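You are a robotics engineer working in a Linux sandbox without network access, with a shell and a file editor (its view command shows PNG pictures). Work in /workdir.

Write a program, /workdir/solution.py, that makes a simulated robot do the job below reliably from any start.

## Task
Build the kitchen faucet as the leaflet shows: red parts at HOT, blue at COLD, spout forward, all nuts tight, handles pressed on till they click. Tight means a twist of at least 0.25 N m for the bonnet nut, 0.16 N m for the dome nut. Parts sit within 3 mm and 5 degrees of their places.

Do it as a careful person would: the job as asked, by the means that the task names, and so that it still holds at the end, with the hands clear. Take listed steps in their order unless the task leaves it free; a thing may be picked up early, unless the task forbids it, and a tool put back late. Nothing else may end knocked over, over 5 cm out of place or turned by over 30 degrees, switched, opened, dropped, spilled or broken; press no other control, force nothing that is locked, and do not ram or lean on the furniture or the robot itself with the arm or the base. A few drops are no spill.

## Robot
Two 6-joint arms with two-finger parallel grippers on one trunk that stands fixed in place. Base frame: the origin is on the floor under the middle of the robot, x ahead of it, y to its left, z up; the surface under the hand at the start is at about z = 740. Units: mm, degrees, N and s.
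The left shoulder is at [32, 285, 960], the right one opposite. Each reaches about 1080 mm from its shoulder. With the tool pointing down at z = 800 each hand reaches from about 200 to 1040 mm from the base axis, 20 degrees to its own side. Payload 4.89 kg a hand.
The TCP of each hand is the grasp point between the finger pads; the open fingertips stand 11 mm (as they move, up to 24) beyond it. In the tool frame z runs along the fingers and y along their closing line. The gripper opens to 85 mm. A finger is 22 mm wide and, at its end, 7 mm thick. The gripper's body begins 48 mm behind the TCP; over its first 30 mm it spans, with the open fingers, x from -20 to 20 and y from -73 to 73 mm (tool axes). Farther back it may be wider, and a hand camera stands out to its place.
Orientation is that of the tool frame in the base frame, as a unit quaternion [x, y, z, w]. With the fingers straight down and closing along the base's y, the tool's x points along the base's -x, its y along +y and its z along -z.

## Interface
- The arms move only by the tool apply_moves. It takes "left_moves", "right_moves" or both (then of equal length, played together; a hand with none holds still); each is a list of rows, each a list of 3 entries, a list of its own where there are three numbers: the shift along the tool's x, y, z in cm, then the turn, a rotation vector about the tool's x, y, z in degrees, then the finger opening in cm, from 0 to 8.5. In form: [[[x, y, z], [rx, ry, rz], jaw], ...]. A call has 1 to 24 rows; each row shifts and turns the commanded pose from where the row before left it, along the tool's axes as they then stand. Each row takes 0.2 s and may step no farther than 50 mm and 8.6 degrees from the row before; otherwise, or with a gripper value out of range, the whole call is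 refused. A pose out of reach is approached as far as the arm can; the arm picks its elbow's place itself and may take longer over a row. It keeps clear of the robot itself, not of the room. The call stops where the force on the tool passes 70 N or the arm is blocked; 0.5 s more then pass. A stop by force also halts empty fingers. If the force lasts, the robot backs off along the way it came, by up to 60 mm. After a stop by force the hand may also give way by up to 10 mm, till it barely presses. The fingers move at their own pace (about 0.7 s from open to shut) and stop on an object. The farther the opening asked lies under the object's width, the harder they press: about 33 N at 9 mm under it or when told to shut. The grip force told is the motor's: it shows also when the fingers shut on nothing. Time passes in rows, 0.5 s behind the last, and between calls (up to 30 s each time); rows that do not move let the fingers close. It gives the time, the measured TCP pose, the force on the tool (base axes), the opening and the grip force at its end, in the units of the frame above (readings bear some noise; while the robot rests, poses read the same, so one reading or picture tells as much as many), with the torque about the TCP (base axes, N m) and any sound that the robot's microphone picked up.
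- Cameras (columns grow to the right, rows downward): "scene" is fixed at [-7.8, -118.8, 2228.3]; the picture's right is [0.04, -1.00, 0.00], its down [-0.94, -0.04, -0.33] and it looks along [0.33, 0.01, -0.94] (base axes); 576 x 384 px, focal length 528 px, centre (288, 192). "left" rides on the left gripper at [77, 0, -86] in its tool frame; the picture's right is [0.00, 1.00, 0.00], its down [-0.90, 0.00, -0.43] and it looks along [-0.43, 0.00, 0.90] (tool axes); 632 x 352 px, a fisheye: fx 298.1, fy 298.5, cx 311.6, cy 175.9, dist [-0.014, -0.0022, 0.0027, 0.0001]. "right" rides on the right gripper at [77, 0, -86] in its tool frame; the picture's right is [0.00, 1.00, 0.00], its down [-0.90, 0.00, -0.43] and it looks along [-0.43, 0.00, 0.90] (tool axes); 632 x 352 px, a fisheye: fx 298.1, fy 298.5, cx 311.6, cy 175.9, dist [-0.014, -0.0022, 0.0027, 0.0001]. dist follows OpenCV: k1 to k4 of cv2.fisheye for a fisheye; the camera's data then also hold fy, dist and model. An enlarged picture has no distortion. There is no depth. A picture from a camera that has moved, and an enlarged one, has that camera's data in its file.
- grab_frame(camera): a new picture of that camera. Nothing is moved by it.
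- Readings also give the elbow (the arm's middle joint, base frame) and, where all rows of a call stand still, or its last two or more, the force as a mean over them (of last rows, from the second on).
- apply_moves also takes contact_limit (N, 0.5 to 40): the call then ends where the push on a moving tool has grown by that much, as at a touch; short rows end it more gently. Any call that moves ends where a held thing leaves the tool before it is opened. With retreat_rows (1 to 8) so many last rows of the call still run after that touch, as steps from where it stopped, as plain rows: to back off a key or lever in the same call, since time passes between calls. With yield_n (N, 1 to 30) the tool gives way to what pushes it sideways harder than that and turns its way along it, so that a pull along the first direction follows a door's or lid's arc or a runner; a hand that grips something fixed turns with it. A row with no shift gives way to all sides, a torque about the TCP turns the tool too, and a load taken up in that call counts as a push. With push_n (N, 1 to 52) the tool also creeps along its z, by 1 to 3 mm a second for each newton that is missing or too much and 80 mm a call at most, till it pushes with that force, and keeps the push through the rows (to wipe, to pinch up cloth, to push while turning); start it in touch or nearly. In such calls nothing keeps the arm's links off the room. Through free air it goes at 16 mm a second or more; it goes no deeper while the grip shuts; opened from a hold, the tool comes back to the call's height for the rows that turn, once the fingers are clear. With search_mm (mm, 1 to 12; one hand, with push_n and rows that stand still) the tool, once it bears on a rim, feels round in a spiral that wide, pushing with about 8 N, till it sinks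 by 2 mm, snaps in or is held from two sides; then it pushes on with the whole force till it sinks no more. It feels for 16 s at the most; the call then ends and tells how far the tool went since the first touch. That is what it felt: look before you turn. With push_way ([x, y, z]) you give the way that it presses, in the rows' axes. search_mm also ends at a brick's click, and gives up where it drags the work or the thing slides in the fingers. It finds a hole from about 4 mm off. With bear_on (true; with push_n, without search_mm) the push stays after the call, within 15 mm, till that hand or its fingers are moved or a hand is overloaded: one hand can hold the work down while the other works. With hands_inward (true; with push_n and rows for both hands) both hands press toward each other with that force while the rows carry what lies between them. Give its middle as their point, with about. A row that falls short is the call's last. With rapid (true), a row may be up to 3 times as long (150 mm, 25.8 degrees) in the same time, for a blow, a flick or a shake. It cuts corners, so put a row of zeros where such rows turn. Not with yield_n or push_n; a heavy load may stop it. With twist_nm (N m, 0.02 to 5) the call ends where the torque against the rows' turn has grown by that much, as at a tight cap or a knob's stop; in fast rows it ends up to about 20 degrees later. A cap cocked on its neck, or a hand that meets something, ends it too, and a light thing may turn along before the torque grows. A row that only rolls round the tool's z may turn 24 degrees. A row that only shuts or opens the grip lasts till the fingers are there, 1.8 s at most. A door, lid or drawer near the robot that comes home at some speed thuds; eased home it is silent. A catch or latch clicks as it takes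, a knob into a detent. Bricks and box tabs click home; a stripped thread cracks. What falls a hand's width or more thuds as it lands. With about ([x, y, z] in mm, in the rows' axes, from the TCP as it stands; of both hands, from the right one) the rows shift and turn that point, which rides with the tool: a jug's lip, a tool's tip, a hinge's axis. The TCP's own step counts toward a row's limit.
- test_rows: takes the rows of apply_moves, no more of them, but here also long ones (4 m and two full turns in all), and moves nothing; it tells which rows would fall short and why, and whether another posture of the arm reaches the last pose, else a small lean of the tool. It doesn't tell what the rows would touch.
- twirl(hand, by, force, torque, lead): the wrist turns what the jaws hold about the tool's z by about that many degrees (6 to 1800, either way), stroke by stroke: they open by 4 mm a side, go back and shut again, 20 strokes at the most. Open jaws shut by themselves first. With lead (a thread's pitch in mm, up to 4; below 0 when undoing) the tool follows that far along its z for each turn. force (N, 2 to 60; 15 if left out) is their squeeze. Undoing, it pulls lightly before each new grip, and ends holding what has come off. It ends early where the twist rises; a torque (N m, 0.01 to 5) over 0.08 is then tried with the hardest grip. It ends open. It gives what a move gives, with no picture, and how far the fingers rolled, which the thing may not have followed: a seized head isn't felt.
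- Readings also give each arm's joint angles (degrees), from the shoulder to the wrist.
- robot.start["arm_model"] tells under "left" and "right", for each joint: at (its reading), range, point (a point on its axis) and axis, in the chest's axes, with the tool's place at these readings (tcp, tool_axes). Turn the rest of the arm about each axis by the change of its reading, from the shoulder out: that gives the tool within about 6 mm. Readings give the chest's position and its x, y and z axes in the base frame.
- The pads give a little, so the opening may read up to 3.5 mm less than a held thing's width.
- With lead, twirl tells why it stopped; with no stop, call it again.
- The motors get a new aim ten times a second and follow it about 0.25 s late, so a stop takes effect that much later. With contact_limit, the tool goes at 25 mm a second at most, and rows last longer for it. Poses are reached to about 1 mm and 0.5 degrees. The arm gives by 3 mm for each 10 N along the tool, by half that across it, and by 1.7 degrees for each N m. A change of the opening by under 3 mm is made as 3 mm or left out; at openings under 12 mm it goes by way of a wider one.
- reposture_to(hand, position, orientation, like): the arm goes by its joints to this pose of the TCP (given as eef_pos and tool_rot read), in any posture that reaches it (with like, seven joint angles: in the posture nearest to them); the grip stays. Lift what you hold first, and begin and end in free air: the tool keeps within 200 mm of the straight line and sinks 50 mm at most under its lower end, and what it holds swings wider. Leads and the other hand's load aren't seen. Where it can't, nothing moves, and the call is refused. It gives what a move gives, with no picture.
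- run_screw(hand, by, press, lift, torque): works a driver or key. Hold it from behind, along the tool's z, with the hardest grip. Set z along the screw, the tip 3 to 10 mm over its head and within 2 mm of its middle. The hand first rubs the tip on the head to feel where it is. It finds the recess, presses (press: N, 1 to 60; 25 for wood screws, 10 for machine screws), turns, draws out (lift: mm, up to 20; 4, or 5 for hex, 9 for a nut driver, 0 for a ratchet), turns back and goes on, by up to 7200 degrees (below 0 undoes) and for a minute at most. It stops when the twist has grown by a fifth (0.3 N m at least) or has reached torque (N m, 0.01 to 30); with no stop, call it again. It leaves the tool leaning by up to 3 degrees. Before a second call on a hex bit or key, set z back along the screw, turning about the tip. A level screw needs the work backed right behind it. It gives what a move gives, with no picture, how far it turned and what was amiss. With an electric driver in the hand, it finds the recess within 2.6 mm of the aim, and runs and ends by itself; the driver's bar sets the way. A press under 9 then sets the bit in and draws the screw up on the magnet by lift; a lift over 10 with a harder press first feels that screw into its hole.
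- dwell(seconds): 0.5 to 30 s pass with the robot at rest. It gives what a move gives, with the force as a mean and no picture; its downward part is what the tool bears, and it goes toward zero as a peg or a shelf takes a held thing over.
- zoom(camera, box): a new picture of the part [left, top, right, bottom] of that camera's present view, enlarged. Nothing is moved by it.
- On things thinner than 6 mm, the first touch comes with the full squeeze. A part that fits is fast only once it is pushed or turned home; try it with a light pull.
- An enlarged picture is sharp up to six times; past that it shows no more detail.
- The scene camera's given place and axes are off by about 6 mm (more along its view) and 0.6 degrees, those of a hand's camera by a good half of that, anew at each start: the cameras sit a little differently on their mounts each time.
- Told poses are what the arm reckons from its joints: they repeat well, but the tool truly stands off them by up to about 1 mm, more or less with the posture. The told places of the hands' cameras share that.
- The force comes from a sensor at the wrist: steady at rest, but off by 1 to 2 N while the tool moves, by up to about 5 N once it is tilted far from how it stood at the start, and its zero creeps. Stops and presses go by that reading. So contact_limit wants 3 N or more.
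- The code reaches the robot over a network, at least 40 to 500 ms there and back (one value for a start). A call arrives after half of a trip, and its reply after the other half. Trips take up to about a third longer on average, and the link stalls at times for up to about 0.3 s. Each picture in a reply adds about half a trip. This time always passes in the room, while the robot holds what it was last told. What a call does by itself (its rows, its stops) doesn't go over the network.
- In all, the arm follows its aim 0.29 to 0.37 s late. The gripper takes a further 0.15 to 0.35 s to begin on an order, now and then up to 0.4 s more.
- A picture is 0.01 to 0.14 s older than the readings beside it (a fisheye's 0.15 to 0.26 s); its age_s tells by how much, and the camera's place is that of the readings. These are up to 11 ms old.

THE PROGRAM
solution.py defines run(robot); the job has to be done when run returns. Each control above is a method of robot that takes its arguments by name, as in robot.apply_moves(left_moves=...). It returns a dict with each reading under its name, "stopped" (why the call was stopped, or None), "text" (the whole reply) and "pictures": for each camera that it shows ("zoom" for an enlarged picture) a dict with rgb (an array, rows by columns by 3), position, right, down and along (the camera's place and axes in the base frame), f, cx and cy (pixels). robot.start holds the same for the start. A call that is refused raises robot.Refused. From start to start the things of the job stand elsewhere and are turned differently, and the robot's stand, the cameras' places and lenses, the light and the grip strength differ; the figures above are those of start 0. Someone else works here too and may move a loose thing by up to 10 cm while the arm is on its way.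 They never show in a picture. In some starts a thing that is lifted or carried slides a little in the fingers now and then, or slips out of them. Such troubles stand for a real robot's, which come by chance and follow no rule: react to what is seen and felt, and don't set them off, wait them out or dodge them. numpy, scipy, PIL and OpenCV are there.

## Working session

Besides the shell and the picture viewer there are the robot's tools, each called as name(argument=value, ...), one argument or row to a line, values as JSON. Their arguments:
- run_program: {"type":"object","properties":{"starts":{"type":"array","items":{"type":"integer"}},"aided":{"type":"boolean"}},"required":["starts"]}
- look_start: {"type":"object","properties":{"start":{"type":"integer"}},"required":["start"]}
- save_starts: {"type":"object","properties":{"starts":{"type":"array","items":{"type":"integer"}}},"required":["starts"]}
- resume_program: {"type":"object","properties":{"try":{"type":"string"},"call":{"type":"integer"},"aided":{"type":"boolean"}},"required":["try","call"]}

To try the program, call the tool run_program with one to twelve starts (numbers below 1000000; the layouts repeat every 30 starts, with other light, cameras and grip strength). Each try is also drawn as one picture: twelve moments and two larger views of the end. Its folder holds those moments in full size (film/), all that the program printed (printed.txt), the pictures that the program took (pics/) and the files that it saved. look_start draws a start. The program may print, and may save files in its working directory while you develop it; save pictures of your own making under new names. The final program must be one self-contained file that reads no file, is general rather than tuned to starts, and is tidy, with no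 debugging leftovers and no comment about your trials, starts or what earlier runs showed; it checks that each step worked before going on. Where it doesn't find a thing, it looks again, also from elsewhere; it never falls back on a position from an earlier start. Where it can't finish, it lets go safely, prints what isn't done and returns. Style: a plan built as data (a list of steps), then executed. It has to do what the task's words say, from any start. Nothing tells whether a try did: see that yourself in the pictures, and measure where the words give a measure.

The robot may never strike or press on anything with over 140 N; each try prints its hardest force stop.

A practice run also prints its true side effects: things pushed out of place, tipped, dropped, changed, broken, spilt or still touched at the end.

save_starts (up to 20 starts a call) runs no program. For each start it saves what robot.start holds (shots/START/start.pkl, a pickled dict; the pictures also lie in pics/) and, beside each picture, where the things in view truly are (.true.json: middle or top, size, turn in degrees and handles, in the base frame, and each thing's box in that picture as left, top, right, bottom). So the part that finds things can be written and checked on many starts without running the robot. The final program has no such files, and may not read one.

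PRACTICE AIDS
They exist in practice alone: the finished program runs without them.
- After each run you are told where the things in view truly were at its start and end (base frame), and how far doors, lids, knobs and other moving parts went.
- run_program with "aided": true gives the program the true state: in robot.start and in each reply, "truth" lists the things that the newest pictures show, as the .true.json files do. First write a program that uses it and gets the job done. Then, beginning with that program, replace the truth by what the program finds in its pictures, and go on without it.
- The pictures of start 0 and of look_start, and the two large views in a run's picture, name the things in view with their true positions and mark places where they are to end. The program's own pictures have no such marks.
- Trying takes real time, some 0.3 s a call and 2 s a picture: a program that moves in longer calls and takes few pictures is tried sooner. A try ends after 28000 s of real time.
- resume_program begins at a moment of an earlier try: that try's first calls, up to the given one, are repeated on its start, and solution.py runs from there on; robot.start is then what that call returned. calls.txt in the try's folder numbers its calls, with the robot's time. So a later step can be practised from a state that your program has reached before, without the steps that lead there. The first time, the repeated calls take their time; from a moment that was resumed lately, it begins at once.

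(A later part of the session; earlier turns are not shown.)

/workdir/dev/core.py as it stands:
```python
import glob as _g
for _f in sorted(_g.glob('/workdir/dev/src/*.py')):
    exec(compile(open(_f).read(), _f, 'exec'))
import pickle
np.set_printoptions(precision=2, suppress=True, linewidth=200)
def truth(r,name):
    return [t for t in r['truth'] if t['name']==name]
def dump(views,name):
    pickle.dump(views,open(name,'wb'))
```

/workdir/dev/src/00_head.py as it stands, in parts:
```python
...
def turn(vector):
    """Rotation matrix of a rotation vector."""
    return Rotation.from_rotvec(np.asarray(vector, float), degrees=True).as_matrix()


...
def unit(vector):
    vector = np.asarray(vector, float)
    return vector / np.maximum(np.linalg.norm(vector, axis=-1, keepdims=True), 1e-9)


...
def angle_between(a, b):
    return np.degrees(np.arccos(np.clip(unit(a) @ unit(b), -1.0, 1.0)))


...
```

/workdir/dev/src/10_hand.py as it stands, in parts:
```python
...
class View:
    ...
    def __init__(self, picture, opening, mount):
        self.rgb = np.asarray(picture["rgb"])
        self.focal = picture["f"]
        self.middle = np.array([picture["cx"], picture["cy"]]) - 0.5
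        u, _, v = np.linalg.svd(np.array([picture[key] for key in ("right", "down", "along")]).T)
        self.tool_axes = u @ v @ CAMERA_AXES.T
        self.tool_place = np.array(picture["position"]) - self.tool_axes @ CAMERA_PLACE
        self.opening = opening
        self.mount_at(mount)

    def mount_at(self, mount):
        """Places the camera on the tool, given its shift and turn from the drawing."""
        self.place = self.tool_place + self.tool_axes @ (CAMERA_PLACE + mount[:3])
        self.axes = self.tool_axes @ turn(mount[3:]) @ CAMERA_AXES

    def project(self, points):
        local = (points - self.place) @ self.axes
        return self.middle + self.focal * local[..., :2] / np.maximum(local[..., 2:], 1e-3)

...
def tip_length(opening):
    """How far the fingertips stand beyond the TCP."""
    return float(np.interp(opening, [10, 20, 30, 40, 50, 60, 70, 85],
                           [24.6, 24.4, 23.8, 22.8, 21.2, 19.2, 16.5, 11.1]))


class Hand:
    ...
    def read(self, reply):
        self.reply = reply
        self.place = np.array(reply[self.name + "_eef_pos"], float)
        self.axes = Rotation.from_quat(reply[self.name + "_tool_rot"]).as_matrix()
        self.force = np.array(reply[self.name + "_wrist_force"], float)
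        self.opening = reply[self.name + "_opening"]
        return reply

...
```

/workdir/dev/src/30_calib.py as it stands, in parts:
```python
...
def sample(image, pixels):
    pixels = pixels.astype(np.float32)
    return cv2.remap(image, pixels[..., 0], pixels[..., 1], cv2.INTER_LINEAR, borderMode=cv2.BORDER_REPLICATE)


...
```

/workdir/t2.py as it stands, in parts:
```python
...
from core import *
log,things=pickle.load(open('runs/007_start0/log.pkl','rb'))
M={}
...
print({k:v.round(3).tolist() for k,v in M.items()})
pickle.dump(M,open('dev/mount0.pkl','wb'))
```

run_program(
  starts=[0],
)

```text
start 0: the program ran to its end; ended at 349 s after 208 calls; force stops 6, the hardest at 84 N; side effects: none; picture: runs/008_start0/film.png
truly, at the start (base frame, mm): faucet body middle [550.0, -6.0, 789.0], turned -92.0 degrees; seat washer middle [649.0, 276.0, 743.0], turned 86.0 degrees; hot cartridge middle [448.0, -299.0, 763.0], turned 35.0 degrees; valve cover middle [539.0, 249.0, 758.0], turned -104.0 degrees; seat washer middle [422.0, -232.0, 743.0], turned -57.0 degrees; cold cartridge middle [433.0, 389.0, 763.0], turned -40.0 degrees; valve cover middle [737.0, -255.0, 758.0], turned 166.0 degrees; slip ring middle [386.0, 95.0, 757.0], turned -90.0 degrees; swing spout middle [669.0, -508.0, 775.0], turned 0.0 degrees; slip ring middle [386.0, 25.0, 757.0], turned -90.0 degrees; bonnet nut middle [386.0, 233.0, 747.0], turned -74.0 degrees; hot handle middle [368.0, -357.0, 753.0], turned -131.0 degrees; bonnet nut middle [356.0, -142.0, 747.0], turned -54.0 degrees; cold handle middle [444.0, 307.0, 753.0], turned -100.0 degrees; dome nut middle [675.0, 349.0, 751.0], turned -85.0 degrees; spout rest middle [620.0, -428.0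, 763.0], turned -105.0 degrees
truly, at the end (base frame, mm): faucet body middle [550.0, -6.0, 789.0], turned -92.0 degrees; seat washer middle [652.0, 146.0, 743.0], turned 118.0 degrees; hot cartridge middle [448.0, -299.0, 763.0], turned 35.0 degrees; valve cover middle [535.0, 279.0, 764.0], turned -172.0 degrees; seat washer middle [422.0, -232.0, 743.0], turned -57.0 degrees; cold cartridge middle [500.0, 423.0, 751.0], turned -115.0 degrees; valve cover middle [737.0, -255.0, 758.0], turned 166.0 degrees; slip ring middle [385.0, 95.0, 757.0], turned -90.0 degrees; swing spout middle [669.0, -508.0, 775.0], turned 0.0 degrees; slip ring middle [386.0, 25.0, 757.0], turned -90.0 degrees; bonnet nut middle [386.0, 233.0, 747.0], turned -75.0 degrees; hot handle middle [368.0, -357.0, 753.0], turned -131.0 degrees; bonnet nut middle [356.0, -142.0, 747.0], turned -54.0 degrees; cold handle middle [444.0, 306.0, 753.0], turned -100.0 degrees; dome nut middle [676.0, 349.0, 751.0], turned -86.0 degrees; spout rest middle [620.0, -428.0, 763.0], turned -105.0 degrees
washer 18.2 5.3 [-0.3  0.6  0.5]
  lifted 18.2 [ 0.   0.3 -0.6]
cartridge 13.7 18.7 [0.  0.2 0.4]
  lifted 13.7 [ 0.5 -0.1 -0.5]
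cover 48.6 18.8 [0.4 0.3 0.6]
  lifted 48.6 [ 0.4  0.2 -0.6]
nut 37.6 19.3 [0.2 0.5 0.2]
  lifted 37.6 [-0.1  0.4 -0.5]
handle 44.8 18.6 [0.4 0.3 0.8]
  lifted 44.8 [ 0.3  0.2 -0.5]
dome 36.1 18.7 [0.1 0.  0.6]
  lifted 36.1 [-0.3  0.5 -0.4]
ring 36.1 18.6 [0.1 0.4 0.7]
  lifted 36.1 [ 0.2  0.1 -0.3]
[ 751.4 -499.   919.5] None
[ 697.9 -499.9  909.8] None
[ 601.8 -500.1  895.1] None
[ 680.5 -556.1  936.4] None
[ 679.6 -443.9  935.7] None
[ 582.8 -500.2  879.3] None
```

```bash
cd /workdir; cat > dev/lv.py <<'EOF'
import sys; sys.path.insert(0,'/workdir/dev')
from core import *
def tile(ims,out,cols,size,labels=None):
    T=[]
    for i,im in enumerate(ims):
        t=cv2.resize(np.ascontiguousarray(im),(size,int(size*im.shape[0]/im.shape[1])),interpolation=cv2.INTER_AREA)
        if labels: cv2.putText(t,str(labels[i]),(3,12),0,0.42,(255,255,0),1)
        T.append(t)
    while len(T)%cols: T.append(T[0]*0)
    cv2.imwrite(out,np.vstack([np.hstack(T[i:i+cols]) for i in range(0,len(T),cols)])[...,::-1])
EOF
python3 -c "
import sys; sys.path.insert(0,'dev')
from lv import *
log,_=pickle.load(open('runs/008_start0/log.pkl','rb'))
E=[e for t in ('held','side','under') for e in log if e['tag']==t]
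tile([e['view'].rgb for e in E],'pics/a.png',7,270,[e['name'] for e in E])
"; grep -n -i "stop" runs/008_start0/calls.txt | head
```

```text
(no output)
```

View /workdir/pics/a.png

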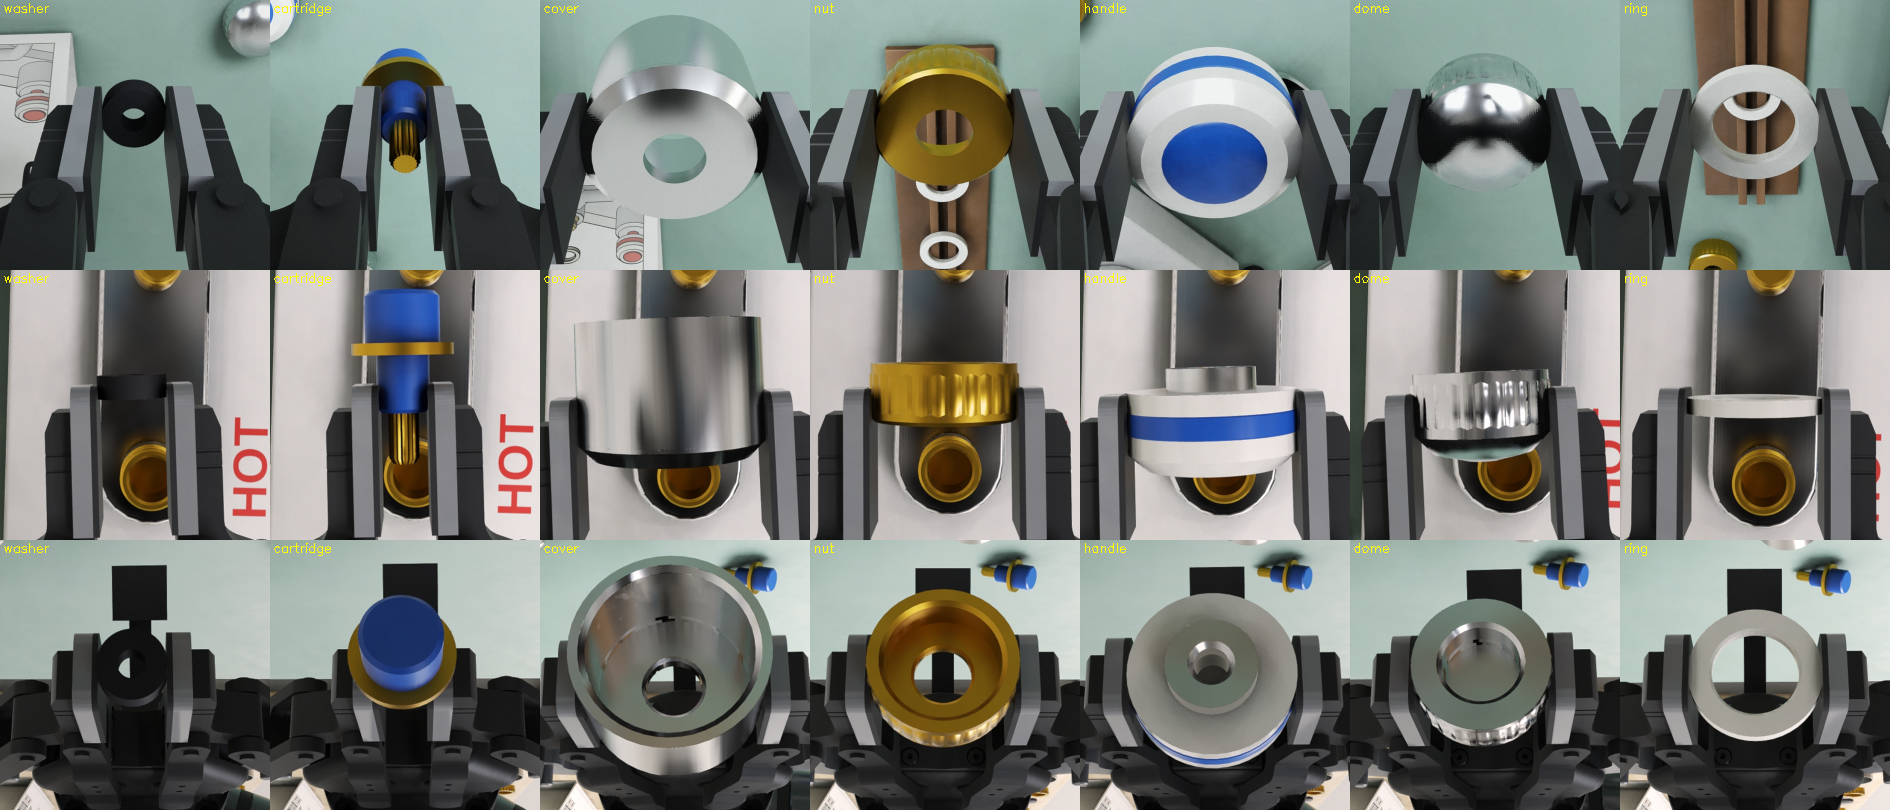

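```bash
cd /workdir; cat > dev/src/20_shapes.py <<'EOF'


# ---------------------------------------------------------------- shapes and their fit to pictures

@dataclass
class Pose:
    """Place of a shape's foot, its axes, and the share of its edges that pictures bore out."""
    place: np.ndarray
    axes: np.ndarray = field(default_factory=lambda: np.eye(3))
    match: float = 0.0

    @property
    def axis(self):
        return self.axes[:, 2]

    @property
    def tilt(self):
        return angle_between(self.axis, UP)

    def apply(self, points):
        return self.place + np.asarray(points, float) @ self.axes.T

    def local(self, points):
        return (points - self.place) @ self.axes

    def moved(self, twist):
        return Pose(self.place + twist[:3], turn(np.degrees(twist[3:])) @ self.axes, self.match)


class Shape:
    """A turned part.

    outline: its section as (radius, height), from the foot outward and up.
    circles: the sharp edges and colour borders that show in pictures.
    tube: points (x, y, z, radius) along a pipe that is joined to it.
    """
    GRAIN = 0.1

    def __init__(self, outline, circles, tube=(), spacing=2.0):
        self.outline = np.array(outline, float)
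        self.circles, self.spacing = circles, spacing
        self.radius, self.height = self.outline.max(0)
        section = np.zeros((int(self.height / self.GRAIN) + 3, int(self.radius / self.GRAIN) + 3), np.uint8)
        cv2.fillPoly(section, [np.round(self.outline / self.GRAIN + [0, 1]).astype(np.int32)], 1)
        self.section = cv2.erode(section, np.ones((5, 5))) > 0
        self.tube = np.array(tube, float).reshape(-1, 4)

    def contains(self, points):
        rows = np.clip(points[..., 2] / self.GRAIN + 1, 0, self.section.shape[0] - 1).astype(int)
        columns = np.hypot(points[..., 0], points[..., 1]) / self.GRAIN
        inside = self.section[rows, np.minimum(columns, self.section.shape[1] - 1).astype(int)]
        for a, b in zip(self.tube, self.tube[1:]):
            share = np.clip((points - a[:3]) @ (b - a)[:3] / np.sum((b - a)[:3] ** 2), 0, 1)[..., None]
            nearest = a + share * (b - a)
            inside |= np.linalg.norm(points - nearest[..., :3], axis=-1) < nearest[..., 3] - 0.7
        return inside

    def edges(self, eye):
        """Points and tangents of the edges that show from a place, all in the shape's axes."""
        points, tangents = [], []
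        for radius, z in self.circles:
            angles = np.linspace(0, 2 * np.pi, max(16, int(2 * np.pi * radius / self.spacing)), endpoint=False)
            cos, sin = np.cos(angles), np.sin(angles)
            points.append(np.stack([radius * cos, radius * sin, np.full_like(cos, z)], -1))
            tangents.append(np.stack([-sin, cos, 0 * cos], -1))
        walls = [(np.array([0, 0, a[1], a[0]]), np.array([0, 0, b[1], b[0]]))
                 for a, b in zip(self.outline, self.outline[1:]) if b[1] - a[1] > 2.5 and a[0] == b[0]]
        for a, b in walls + list(zip(self.tube, self.tube[1:])):
            along = unit((b - a)[:3])
            count = max(1, int(np.linalg.norm((b - a)[:3]) / self.spacing))
            core = a + (b - a) * ((np.arange(count) + 0.5) / count)[:, None]
            toward = eye - core[0, :3]
            toward -= along * (toward @ along)
            sine = core[:, 3:] / max(np.linalg.norm(toward), 1e-6)
            if sine.max() < 0.9:
                for way in (1, -1):
                    outward = sine * unit(toward) + way * np.sqrt(1 - sine ** 2) * np.cross(along, unit(toward))
                    points.append(core[:, :3] + core[:, 3:] * outward)
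                    tangents.append(np.tile(along, (count, 1)))
        points, tangents = np.concatenate(points), np.concatenate(tangents)
        sight = points[:, None] + unit(eye - points)[:, None] * np.geomspace(0.4, 70, 26)[:, None]
        shown = ~self.contains(sight).any(1)
        return points[shown], tangents[shown]


def finger_boxes(opening):
    """The gripper as boxes (low corner, high corner) in the tool's axes."""
    tip, half = tip_length(opening), opening / 2
    right = [([-11.5, half, tip - 40], [11.5, half + 7.5, tip]),
             ([-11.5, half + 7, tip - 45], [11.5, half + 15.5, tip - 7]),
             ([-19.5, half + 4, -60], [19.5, min(half + 30, 73), tip - 36])]
    left = [([a[0], -b[1], a[2]], [b[0], -a[1], b[2]]) for a, b in right]
    return np.array(right + left + [([-38, -64, -110], [30, 64, -50])])


def shown_in(view, points, margin=1.0):
    """Which points lie in the picture and not behind the gripper."""
    pixels = view.project(points)
    shown = np.all((pixels > 3) & (pixels < np.array(view.rgb.shape[1::-1]) - 4), axis=-1)
    eye = (view.place - view.tool_place) @ view.tool_axes
    rays = (points - view.place) @ view.tool_axes
    rays = np.where(np.abs(rays) < 1e-6, 1e-6, rays)
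    for low, high in finger_boxes(view.opening):
        a, b = (low - margin - eye) / rays, (high + margin - eye) / rays
        enter, leave = np.minimum(a, b).max(-1), np.maximum(a, b).min(-1)
        shown &= ~((enter < leave) & (enter < 1) & (leave > 0))
    return shown


def edge_profiles(shape, pose, views, offsets, hidden=None):
    """Edge strength across every shown edge point, and how each point moves with a twist of the pose."""
    strengths, slopes = [], []
    step = offsets[1] - offsets[0]
    for view in views:
        points, tangents = shape.edges(pose.local(view.place))
        points, tangents = pose.apply(points), tangents @ pose.axes.T
        shown = shown_in(view, points)
        if hidden is not None:
            shown &= ~hidden(view.place, points)
        if not shown.any():
            continue
        points, tangents = points[shown], tangents[shown]
        across = unit(np.cross(tangents, points - view.place))
        pixel = np.linalg.norm(pose.place - view.place) / view.focal
        image = view.smoothed(max(0.9, 0.8 * step / pixel))
        lines = points[:, None] + across[:, None] * offsets[:, None]
        colours = sum(sample(image, view.project(lines + shift * pixel * tangents[:, None]))
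                      for shift in (-2.5, 0.0, 2.5)) / 3
        change = np.linalg.norm(np.gradient(colours, axis=1), axis=-1) * max(1.0, pixel / step)
        strengths.append(change / (change + 0.1))
        slopes.append(np.hstack([across, np.cross(points - pose.place, across)]))
    if not strengths:
        return np.zeros((1, len(offsets))), np.zeros((1, 6))
    return np.concatenate(strengths), np.concatenate(slopes)


def ridges(strengths, width):
    """Keeps what stands out from its neighbourhood, so that smooth shading counts for nothing."""
    return strengths - ndimage.grey_opening(strengths, size=(1, width))


def slide(shape, pose, views, reach, ways=None, hidden=None):
    """The best shift of a pose within reach along two directions (level ones by default)."""
    step = max(0.25, reach / 14)
    offsets = np.arange(-1.5 * reach - 2 * step, 1.5 * reach + 2.1 * step, step)
    strengths, slopes = edge_profiles(shape, pose, views, offsets, hidden)
    strengths = ridges(strengths, 7)
    grid = np.array(list(itertools.product(np.arange(-reach, reach + 1e-6, step), repeat=2)))
    shifts = grid @ (np.eye(3)[:2] if ways is None else ways)
    columns = np.round((slopes[:, :3] @ shifts.T - offsets[0]) / step).astype(int)
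    scores = np.take_along_axis(strengths, np.clip(columns, 0, len(offsets) - 1), 1).mean(0)
    return Pose(pose.place + shifts[scores.argmax()], pose.axes, float(scores.max()))


LEVEL = np.eye(6)[:2]
SHIFT = np.eye(6)[:3]
FREE = np.eye(6)


def refine(shape, pose, views, freedom=LEVEL, windows=(1.2, 0.8, 0.5, 0.35), hidden=None):
    """Draws a pose onto the nearest edges, moving it only by the twists in freedom."""
    damping = np.diag(np.abs(freedom) @ [0.02, 0.02, 0.02, 20, 20, 20])
    pixel = min(np.linalg.norm(pose.place - view.place) / view.focal for view in views)
    for window in windows:
        window = max(window, 1.2 * pixel)
        offsets = np.linspace(-3 * window, 3 * window, 31)
        strengths, slopes = edge_profiles(shape, pose, views, offsets, hidden)
        peaks = (strengths >= ndimage.maximum_filter1d(strengths, 3, axis=1)) * ridges(strengths, 21)
        peaks[:, [0, -1]] = 0
        slopes, twist, rows = slopes @ freedom.T, np.zeros(len(freedom)), np.arange(len(peaks))
        for _ in range(8):
            pulls = peaks * np.exp(-0.5 * ((offsets - (slopes @ twist)[:, None]) / window) ** 2)
            best = pulls.argmax(1)
            before, on, after = (strengths[rows, np.clip(best + k, 0, 30)] for k in (-1, 0, 1))
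            fraction = 0.5 * (after - before) / np.maximum(2 * on - before - after, 1e-6)
            targets = offsets[best] + np.clip(fraction, -0.5, 0.5) * (offsets[1] - offsets[0])
            errors = targets - slopes @ twist
            weights = pulls[rows, best] / (1 + (2 * errors / window) ** 2)
            twist = np.linalg.solve(slopes.T * weights @ slopes + damping, slopes.T * weights @ targets)
        pose = pose.moved(twist @ freedom)
    pose.match = float(np.mean((peaks[rows, best] > 0.2) & (np.abs(errors) < window)))
    return pose
EOF
python3 - <<'EOF'
import re
p='/workdir/dev/src/10_hand.py'; s=open(p).read()
s=s.replace('''        self.opening = opening
        self.mount_at(mount)
''','''        self.opening = opening
        self.blurred = {}
        self.mount_at(mount)

    def smoothed(self, sigma):
        """The picture's square root, which evens out light and shade, blurred by about sigma."""
        level = round(2 * np.log2(sigma))
        if level not in self.blurred:
            self.blurred[level] = cv2.GaussianBlur(np.sqrt(self.rgb + np.float32(10)), (0, 0), 2 ** (level / 2))
        return self.blurred[level]
''')
open(p,'w').write(s)
EOF
cat >> dev/lv.py <<'EOF'
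def load(path,M=None):
    log,th=pickle.load(open(path,'rb'))
    for e in log:
        e['view'].blurred={}
        if M: e['view'].mount_at(M[e['hand']])
    return log,th
def overlay(view,shape,pose,im=None,col=(255,0,255),hidden=None,rad=1):
    im=view.rgb.copy() if im is None else im
    p,t=shape.edges(pose.local(view.place)); p=pose.apply(p); s=shown_in(view,p)
    if hidden: s&=~hidden(view.place,p)
    for u in view.project(p[s]): cv2.circle(im,(int(u[0]*16),int(u[1]*16)),int(rad*16),col,-1,cv2.LINE_AA,4)
    return im
EOF
cat > t3.py <<'EOF'
import sys; sys.path.insert(0,'dev')
from lv import *
log,_=load('runs/008_start0/log.pkl')
ims=[]
for e in log:
    if e['tag']=='side':
        v=e['view']; p,A=e['L']
        s=0.1; gy,gz=np.meshgrid(np.arange(-30,30,s),np.arange(55,-5,-s))
        G=p+gy[...,None]*A[:,1]+gz[...,None]*A[:,2]
        im=sample(v.rgb,v.project(G)).copy()
        for k in range(0,600,50):
            im[k,::4]=(255,0,255); im[::4,k]=(255,0,255)
        ims.append(im)
tile(ims[1:],'pics/a.png',3,600)
EOF
python3 t3.py
```

```text
(no output)
```

View /workdir/pics/a.png

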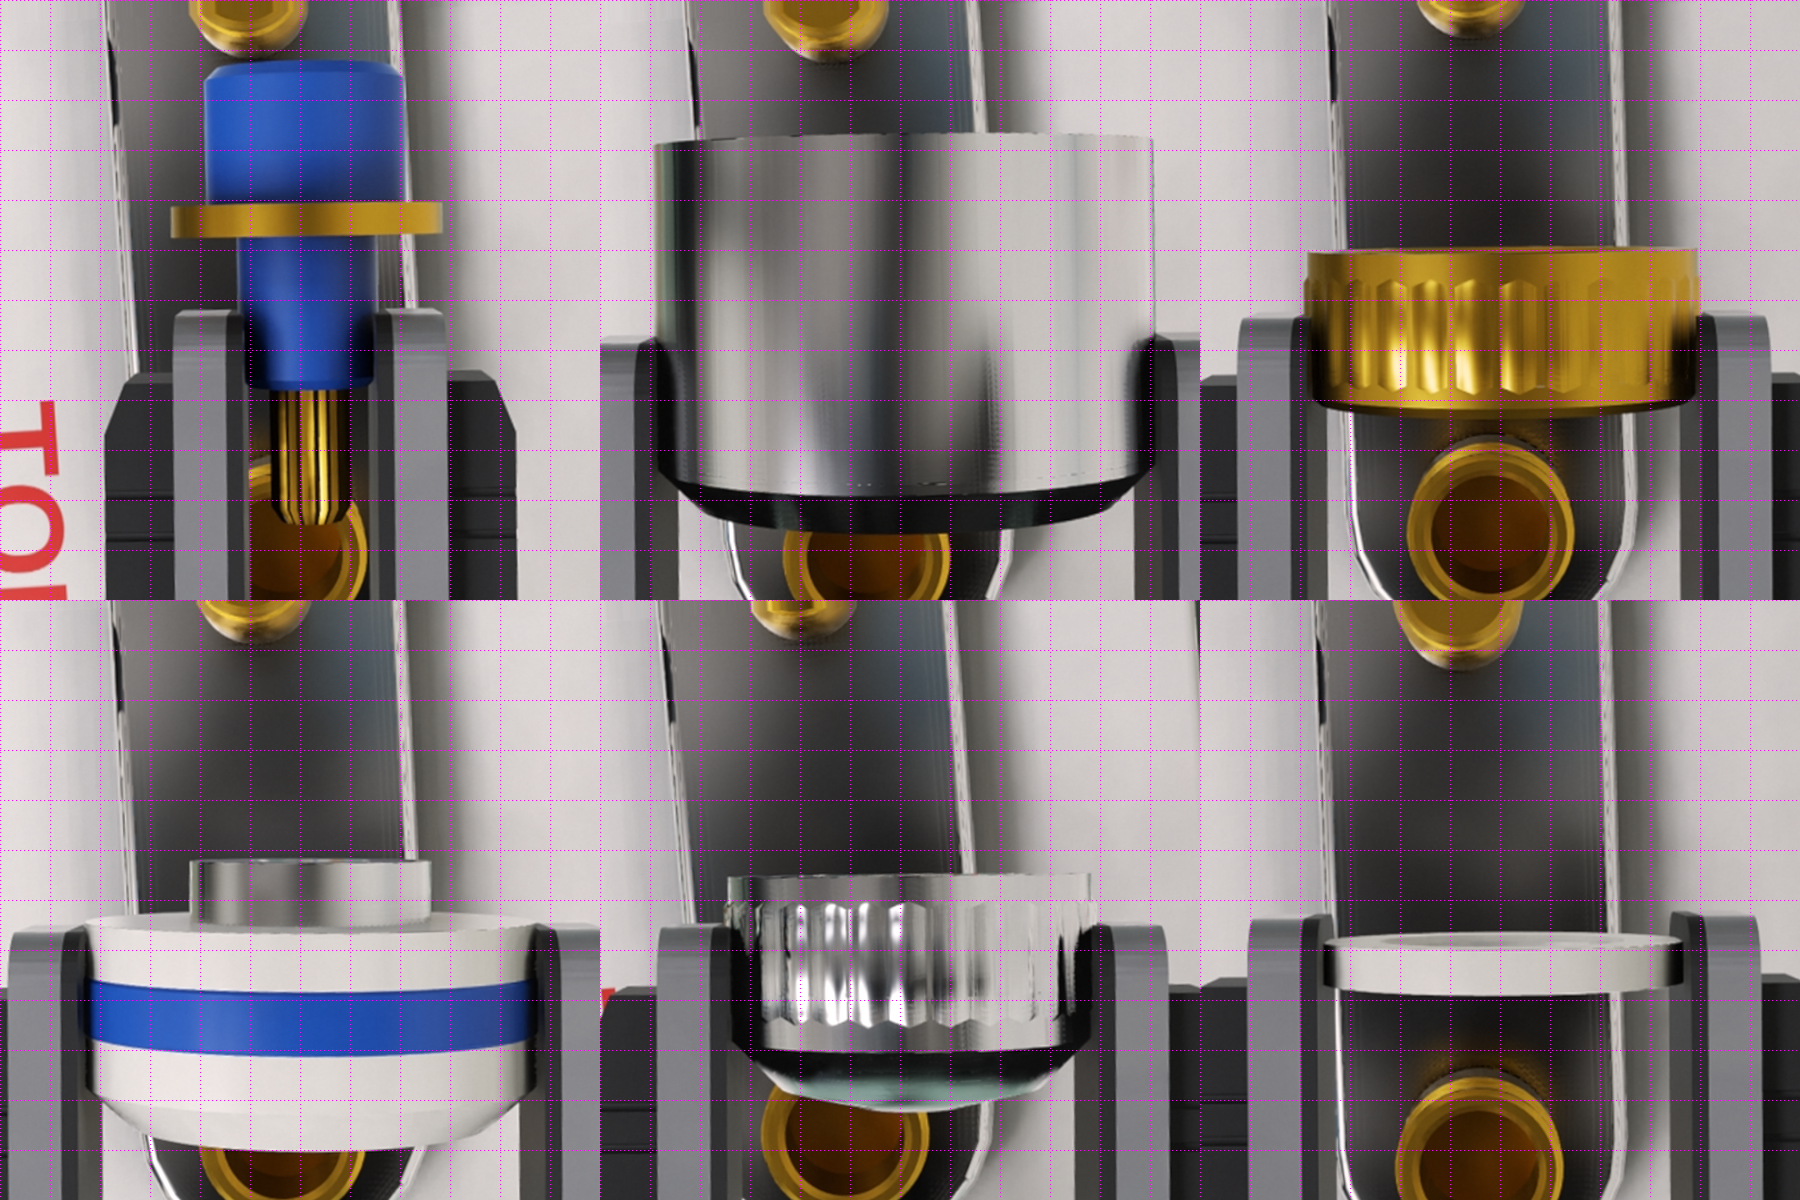

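```bash
cd /workdir; cat > dev/src/25_parts.py <<'EOF'


# ---------------------------------------------------------------- the parts

WASHER = Shape([(4, 0), (10, 0), (10, 6), (4, 6)], [(4, 0), (10, 0), (10, 6), (4, 6)], spacing=1.2)
CARTRIDGE = Shape(
    [(0, 0), (8.5, 0), (10, 1.5), (10, 14), (13.5, 14), (13.5, 17), (7, 17), (7, 31), (6, 32), (4, 32), (4, 43.5),
     (2.8, 45), (0, 45)],
    [(10, 1.5), (13.5, 14), (13.5, 17), (7, 17), (7, 31), (6, 32), (2.8, 45)], spacing=1.5)
BONNET = Shape([(17, 0), (19.5, 0), (19.5, 14), (18.5, 15), (8, 15), (8, 12), (15.5, 12), (15.5, 1.5)],
               [(19.5, 0), (19.5, 14), (18.5, 15), (8, 15), (8, 12), (17, 0), (15.5, 1.5)])
COVER = Shape([(23, 0), (25, 0), (25, 32), (20, 35.5), (8, 35.5), (8, 33), (21.5, 33), (21.5, 1.5)],
              [(25, 0), (25, 32), (20, 35.5), (8, 35.5), (23, 0), (21.5, 1.5)])
HANDLE = Shape([(0, 0), (12, 0), (12, 6), (22.5, 6), (22.5, 22), (18, 26), (0, 26)],
               [(22.5, 6), (22.5, 11), (22.5, 17), (22.5, 22), (18, 26), (12, 26), (12, 0), (12, 6)])
RING = Shape([(11.7, 0), (18, 0), (18, 4), (11.7, 4)], [(11.7, 0), (18, 0), (18, 4), (11.7, 4)])
DOME = Shape([(12, 0), (18, 0), (18, 16), (14, 20.5), (8, 22.3), (0, 23), (0, 12), (10.5, 12), (10.5, 1.5)],
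             [(18, 0), (18, 16), (12, 0), (10.5, 1.5)])
VALVE = Shape([(0, 0), (15, 0), (15, 24.5), (13.7, 26), (12.3, 26), (11, 24.5), (11, 5), (0, 5)],
              [(15, 24.5), (13.7, 26), (12.3, 26), (11, 24.5)], spacing=1.5)
POST = Shape([(0, 0), (11, 0), (11, 38), (10, 39), (10, 46.5), (8.5, 48), (0, 48)],
             [(10, 46.5), (8.5, 48)], spacing=1.2)
EOF
cat > t3.py <<'EOF'
import sys; sys.path.insert(0,'dev')
from lv import *
import time
M=pickle.load(open('dev/mount0.pkl','rb'))
log,_=load('runs/008_start0/log.pkl',M); log7,_=load('runs/007_start0/log.pkl',M)
S=dict(washer=WASHER,cartridge=CARTRIDGE,nut=BONNET,cover=COVER,handle=HANDLE,ring=RING,dome=DOME,valve=VALVE,post=POST)
ims=[]
def circ(shape,pairs):
    for c in shape.circles:
        A=[];b=[];w=[]
        for pose,v in pairs:
            sh=Shape.__new__(Shape); sh.__dict__=dict(shape.__dict__); sh.circles=[c]; sh.outline=shape.outline[:1]
            p,t=sh.edges(pose.local(v.place))
            if not len(p): continue
            off=np.linspace(-0.9,0.9,37); st,sl=edge_profiles(sh,pose,[v],off)
            P=pose.apply(p); P=P[shown_in(v,P)]
            if len(P)!=len(st): continue
            rad=P-pose.place; rad=unit(rad-np.outer(rad@pose.axis,pose.axis))
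            st=ridges(st,21); k=(st*np.exp(-0.5*(off/0.6)**2)).argmax(1)
            A.append(np.c_[(rad*sl[:,:3]).sum(1),sl[:,:3]@pose.axis]); b.append(off[k]); w.append(st.max(1))
        if not A: print('   ',c,'unseen'); continue
        A,b,w=map(np.concatenate,(A,b,w)); x=np.zeros(2)
        for _ in range(10):
            ww=w/(1+((b-A@x)/0.15)**2); x=np.linalg.solve(A.T*ww@A+0.01*np.eye(2),A.T*ww@b)
        print('   ',c,'->',np.array(c)+x,'n',len(b),'inl',np.mean((abs(b-A@x)<0.25)&(w>0.2)).round(2))
for name,sh in S.items():
    pairs=[]
    if name in('valve','post'):
        for h in ('left','right'):
          for i in ((0,2) if name=='valve' else (1,)):
            E=[e for e in log7 if e['tag']=='post' and e['i']==i and e['hand']==h]; V=[e['view'] for e in E]
            p=slide(sh,Pose(at(E[0]['X'],790)),V,4); p=refine(sh,p,V,SHIFT); p=refine(sh,p,V,SHIFT); print(name,h,i,p.place,p.match)
            pairs+=[(p,v) for v in V]
    else:
        E=[e for e in log if e['tag']=='table' and e['name']==name]; V=[e['view'] for e in E]
        t0=time.time(); p=slide(sh,Pose(E[0]['X']),V,4); p=refine(sh,p,V); q=refine(sh,p,V,FREE); print(name,p.place,round(p.match,2),'free',q.place,round(q.tilt,2),round(time.time()-t0,2),[refine(sh,p,[v]).place[:2]-p.place[:2] for v in V])
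        pairs+=[(p,v) for v in V]
        e=[e for e in log if e['tag']=='held' and e['name']==name][0]; v=e['view']
        q=slide(sh,Pose(e['X']),[v],3); q=refine(sh,q,[v],FREE); q=refine(sh,q,[v],FREE); loc=(q.place-v.tool_place)@v.tool_axes; print('  held',loc,'dz',round(q.place[2]-e['X'][2],2),'tilt',(q.axis@v.tool_axes)[:2]*57.3,round(q.match,2)); pairs.append((q,v))
        E=[e for e in log if e['tag'] in('side','under') and e['name']==name]; V=[e['view'] for e in E]; Lp,LA=E[0]['L']
        q=Pose(Lp+LA@loc,LA@v.tool_axes.T@q.axes); q=slide(sh,q,V[:1],3); q=slide(sh,q,V,3,ways=np.eye(3)[[0,2]]); q=refine(sh,q,V,FREE);q=refine(sh,q,V,FREE); print('  side',(q.place-Lp)@LA,round(q.match,2)); pairs+=[(q,v) for v in V]
    circ(sh,pairs)
    ims+=[overlay(v,sh,p,rad=1.5) for p,v in (pairs[1],pairs[3 if name not in('valve','post') else 2])]
tile(ims,'pics/a.png',6,316)
EOF
python3 t3.py
```

```text
washer [649.23 276.42 740.  ] 0.92 free [649.35 276.46 739.6 ] 1.48 0.13 [array([-0.07,  0.02]), array([ 0.16, -0.16]), array([-0.02,  0.04])]
  held [-3.34  0.01 32.17] dz -4.38 tilt [ 0.95 -0.19] 0.99
  side [-2.8  -0.52 33.57] 0.52
    (4, 0) -> [3.96 0.01] n 77 inl 0.62
    (10, 0) -> [9.95 0.05] n 194 inl 0.72
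    (10, 6) -> [9.89 5.97] n 238 inl 0.91
    (4, 6) -> [3.96 5.94] n 90 inl 0.92
cartridge [433.62 389.23 740.  ] 0.86 free [433.67 389.24 739.83] 0.09 0.16 [array([-0.06,  0.18]), array([ 0.23, -0.02]), array([-0.09, -0.12])]
  held [-0.91 -0.3  49.89] dz -0.32 tilt [0.22 0.48] 0.89
  side [ 0.24 -0.32 48.47] 0.84
    (10, 1.5) -> [10.01  1.48] n 117 inl 0.67
    (13.5, 14) -> [13.48 13.95] n 172 inl 0.9
    (13.5, 17) -> [13.45 17.01] n 235 inl 0.91
    (7, 17) -> [ 7.04 17.03] n 70 inl 0.87
    (7, 31) -> [ 7.   30.94] n 104 inl 0.84
    (6, 32) -> [ 6.04 32.01] n 91 inl 0.76
    (2.8, 45) -> [ 2.84 45.06] n 73 inl 0.62
nut [386.21 233.5  740.  ] 0.71 free [386.17 233.1  739.01] 0.51 0.16 [array([ 0.11, -0.6 ]), array([ 0.03, -0.06]), array([-0.18,  0.08])]
  held [-0.46 -0.19 31.2 ] dz -1.6 tilt [0.35 0.45] 0.85
  side [ 0.77 -0.06 30.03] 0.75
    (19.5, 0) -> [19.47 -0.01] n 204 inl 0.78
    (19.5, 14) -> [19.45 13.92] n 285 inl 0.85
    (18.5, 15) -> [18.44 14.95] n 250 inl 0.81
    (8, 15) -> [ 7.83 14.87] n 115 inl 0.83
    (8, 12) -> [ 7.89 12.21] n 90 inl 0.63
    (17, 0) -> [16.49 -0.01] n 123 inl 0.7
    (15.5, 1.5) -> [15.29  1.29] n 76 inl 0.61
cover [540.07 250.01 740.  ] 0.6 free [540.35 250.02 739.74] 0.65 0.16 [array([-0.35,  0.82]), array([-0.23, -0.13]), array([ 0.09, -0.02])]
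  held [-2.1  -0.23 43.39] dz -1.8 tilt [0.56 0.41] 0.73
  side [-0.74  0.65 40.66] 0.62
    (25, 0) -> [24.98 -0.01] n 232 inl 0.74
    (25, 32) -> [24.95 31.69] n 362 inl 0.58
    (20, 35.5) -> [20.26 35.38] n 275 inl 0.52
    (8, 35.5) -> [ 8.01 35.27] n 115 inl 0.68
    (23, 0) -> [22.63 -0.09] n 129 inl 0.52
    (21.5, 1.5) -> [21.47  1.76] n 214 inl 0.48
handle [444.56 307.74 740.  ] 0.72 free [445.   307.75 739.44] 0.85 0.17 [array([-0.18,  0.04]), array([0.15, 0.04]), array([-0.62, -0.24])]
  held [-0.83 -0.02 30.32] dz -1.34 tilt [ 0.22 -0.27] 0.84
  side [ 0.51  0.87 28.95] 0.93
    (22.5, 6) -> [22.48  5.99] n 217 inl 0.88
    (22.5, 11) -> [22.52 11.08] n 155 inl 0.83
    (22.5, 17) -> [22.5  16.94] n 155 inl 0.73
    (22.5, 22) -> [22.42 21.99] n 331 inl 0.83
    (18, 26) -> [17.91 26.02] n 249 inl 0.85
    (12, 26) -> [12.   26.11] n 148 inl 0.33
    (12, 0) -> [12.02 -0.02] n 74 inl 0.96
    (12, 6) -> [12.02  5.92] n 37 inl 0.95
ring [386.01  95.8  755.  ] 0.74 free [385.99  95.82 754.76] 1.27 0.13 [array([0.02, 0.02]), array([-0.27,  0.58]), array([ 0.03, -0.15])]
  held [-0.76 -0.07 22.46] dz -1.19 tilt [ 0.98 -0.04] 0.9
  side [ 0.42  0.09 20.98] 0.96
    (11.7, 0) -> [11.69 -0.05] n 166 inl 0.87
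    (18, 0) -> [18.01 -0.01] n 199 inl 0.89
    (18, 4) -> [17.98  4.01] n 267 inl 0.85
    (11.7, 4) -> [11.72  3.82] n 165 inl 0.59
dome [675.82 350.   740.  ] 0.93 free [675.69 350.14 739.79] 0.81 0.12 [array([-0.05,  0.05]), array([-0.13, -0.07]), array([ 0.27, -0.19])]
  held [-1.09 -0.14 30.07] dz -1.34 tilt [-0.1   0.48] 0.93
  side [ 0.16  0.91 27.56] 0.86
    (18, 0) -> [18.01  0.  ] n 198 inl 0.9
    (18, 16) -> [17.94 16.  ] n 251 inl 0.91
    (12, 0) -> [11.6  -0.03] n 74 inl 0.97
    (10.5, 1.5) -> [10.43  1.43] n 32 inl 0.78
valve left 0 [552.7   94.53 788.48] 0.6927536231884058
valve left 2 [ 546.68 -105.38  788.93] 0.7115942028985507
valve right 0 [551.85  94.2  789.84] 0.5433526011560693
valve right 2 [ 547.29 -106.25  788.19] 0.5930735930735931
    (15, 24.5) -> [14.99 24.55] n 680 inl 0.53
    (13.7, 26) -> [13.73 25.97] n 684 inl 0.61
    (12.3, 26) -> [12.25 26.03] n 612 inl 0.52
    (11, 24.5) -> [11.02 24.44] n 533 inl 0.61
post left 1 [550.42  -6.11 789.48] 0.6974595842956121
post right 1 [549.02  -5.87 790.18] 0.5288683602771362
    (10, 46.5) -> [ 9.98 46.49] n 306 inl 0.62
    (8.5, 48) -> [ 8.45 48.04] n 264 inl 0.52
```

View /workdir/pics/a.png

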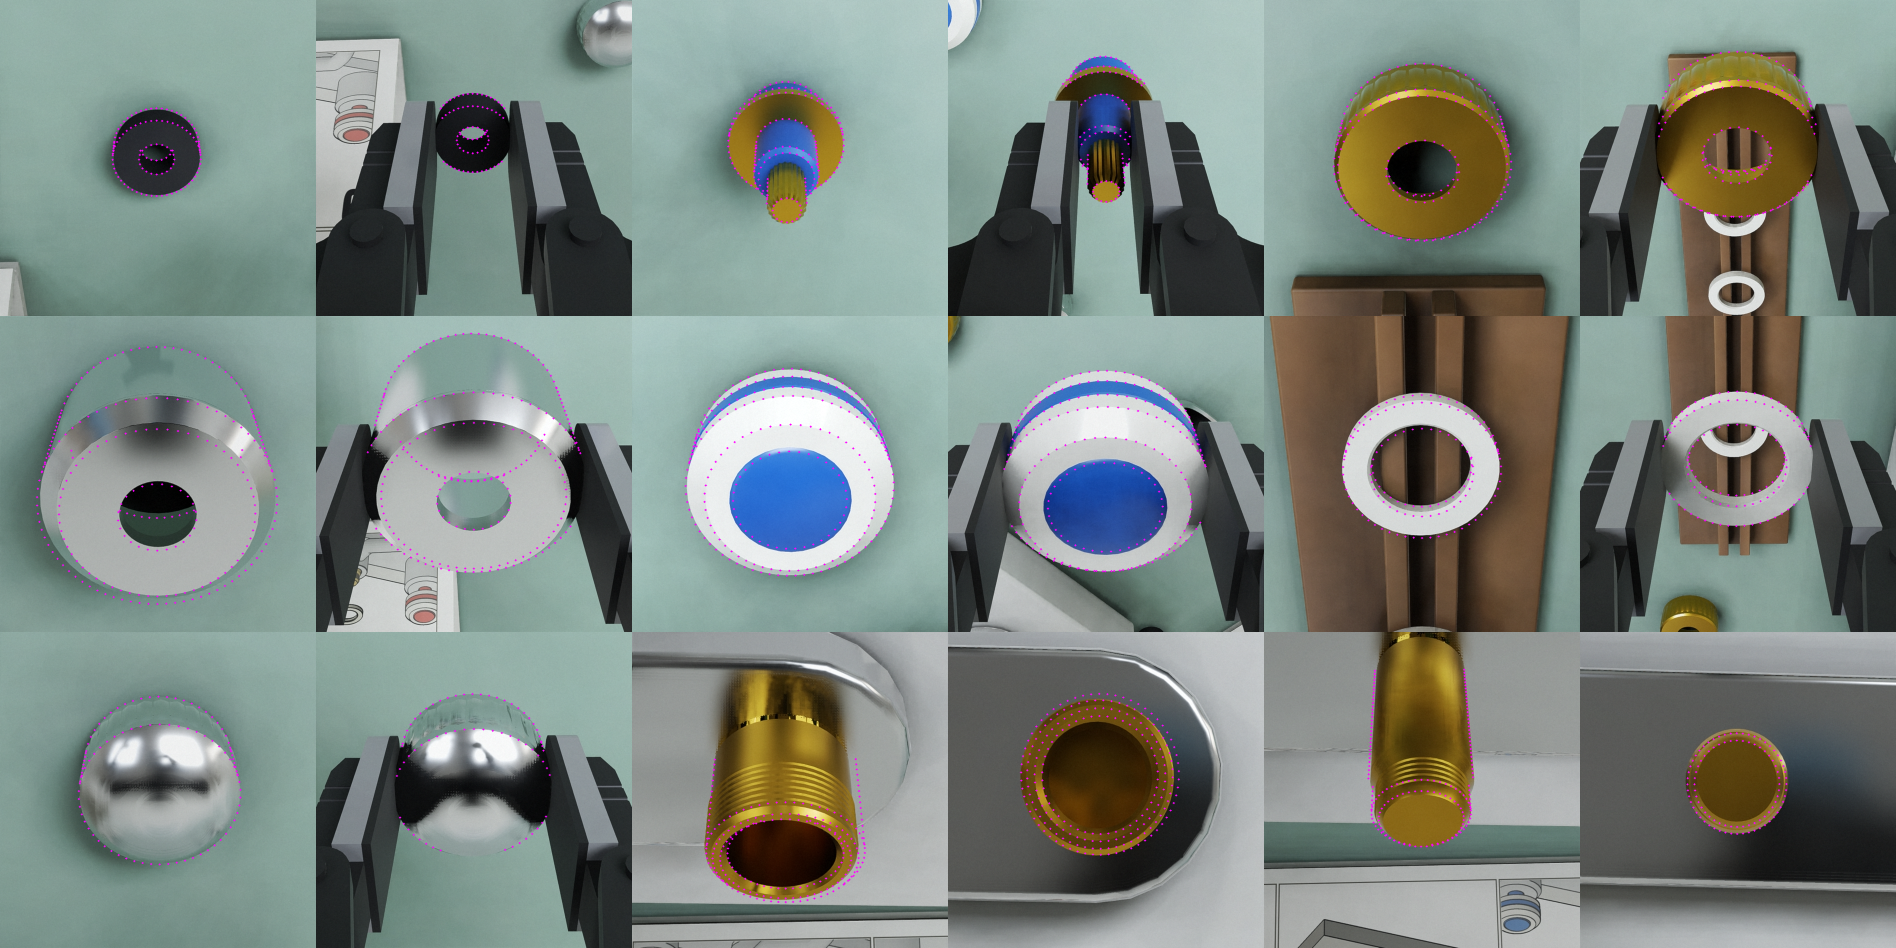

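```bash
cd /workdir; cat > t4.py <<'EOF'
import sys; sys.path.insert(0,'dev')
from lv import *
M=pickle.load(open('dev/mount0.pkl','rb'))
log,_=load('runs/008_start0/log.pkl',M); log7,_=load('runs/007_start0/log.pkl',M)
ims=[e['view'].rgb for e in log if e['tag']=='spout']
tile([ims[k] for k in (0,1,2,5,3,4)],'pics/a.png',3,600)
EOF
python3 t4.py
```

```text
(no output)
```

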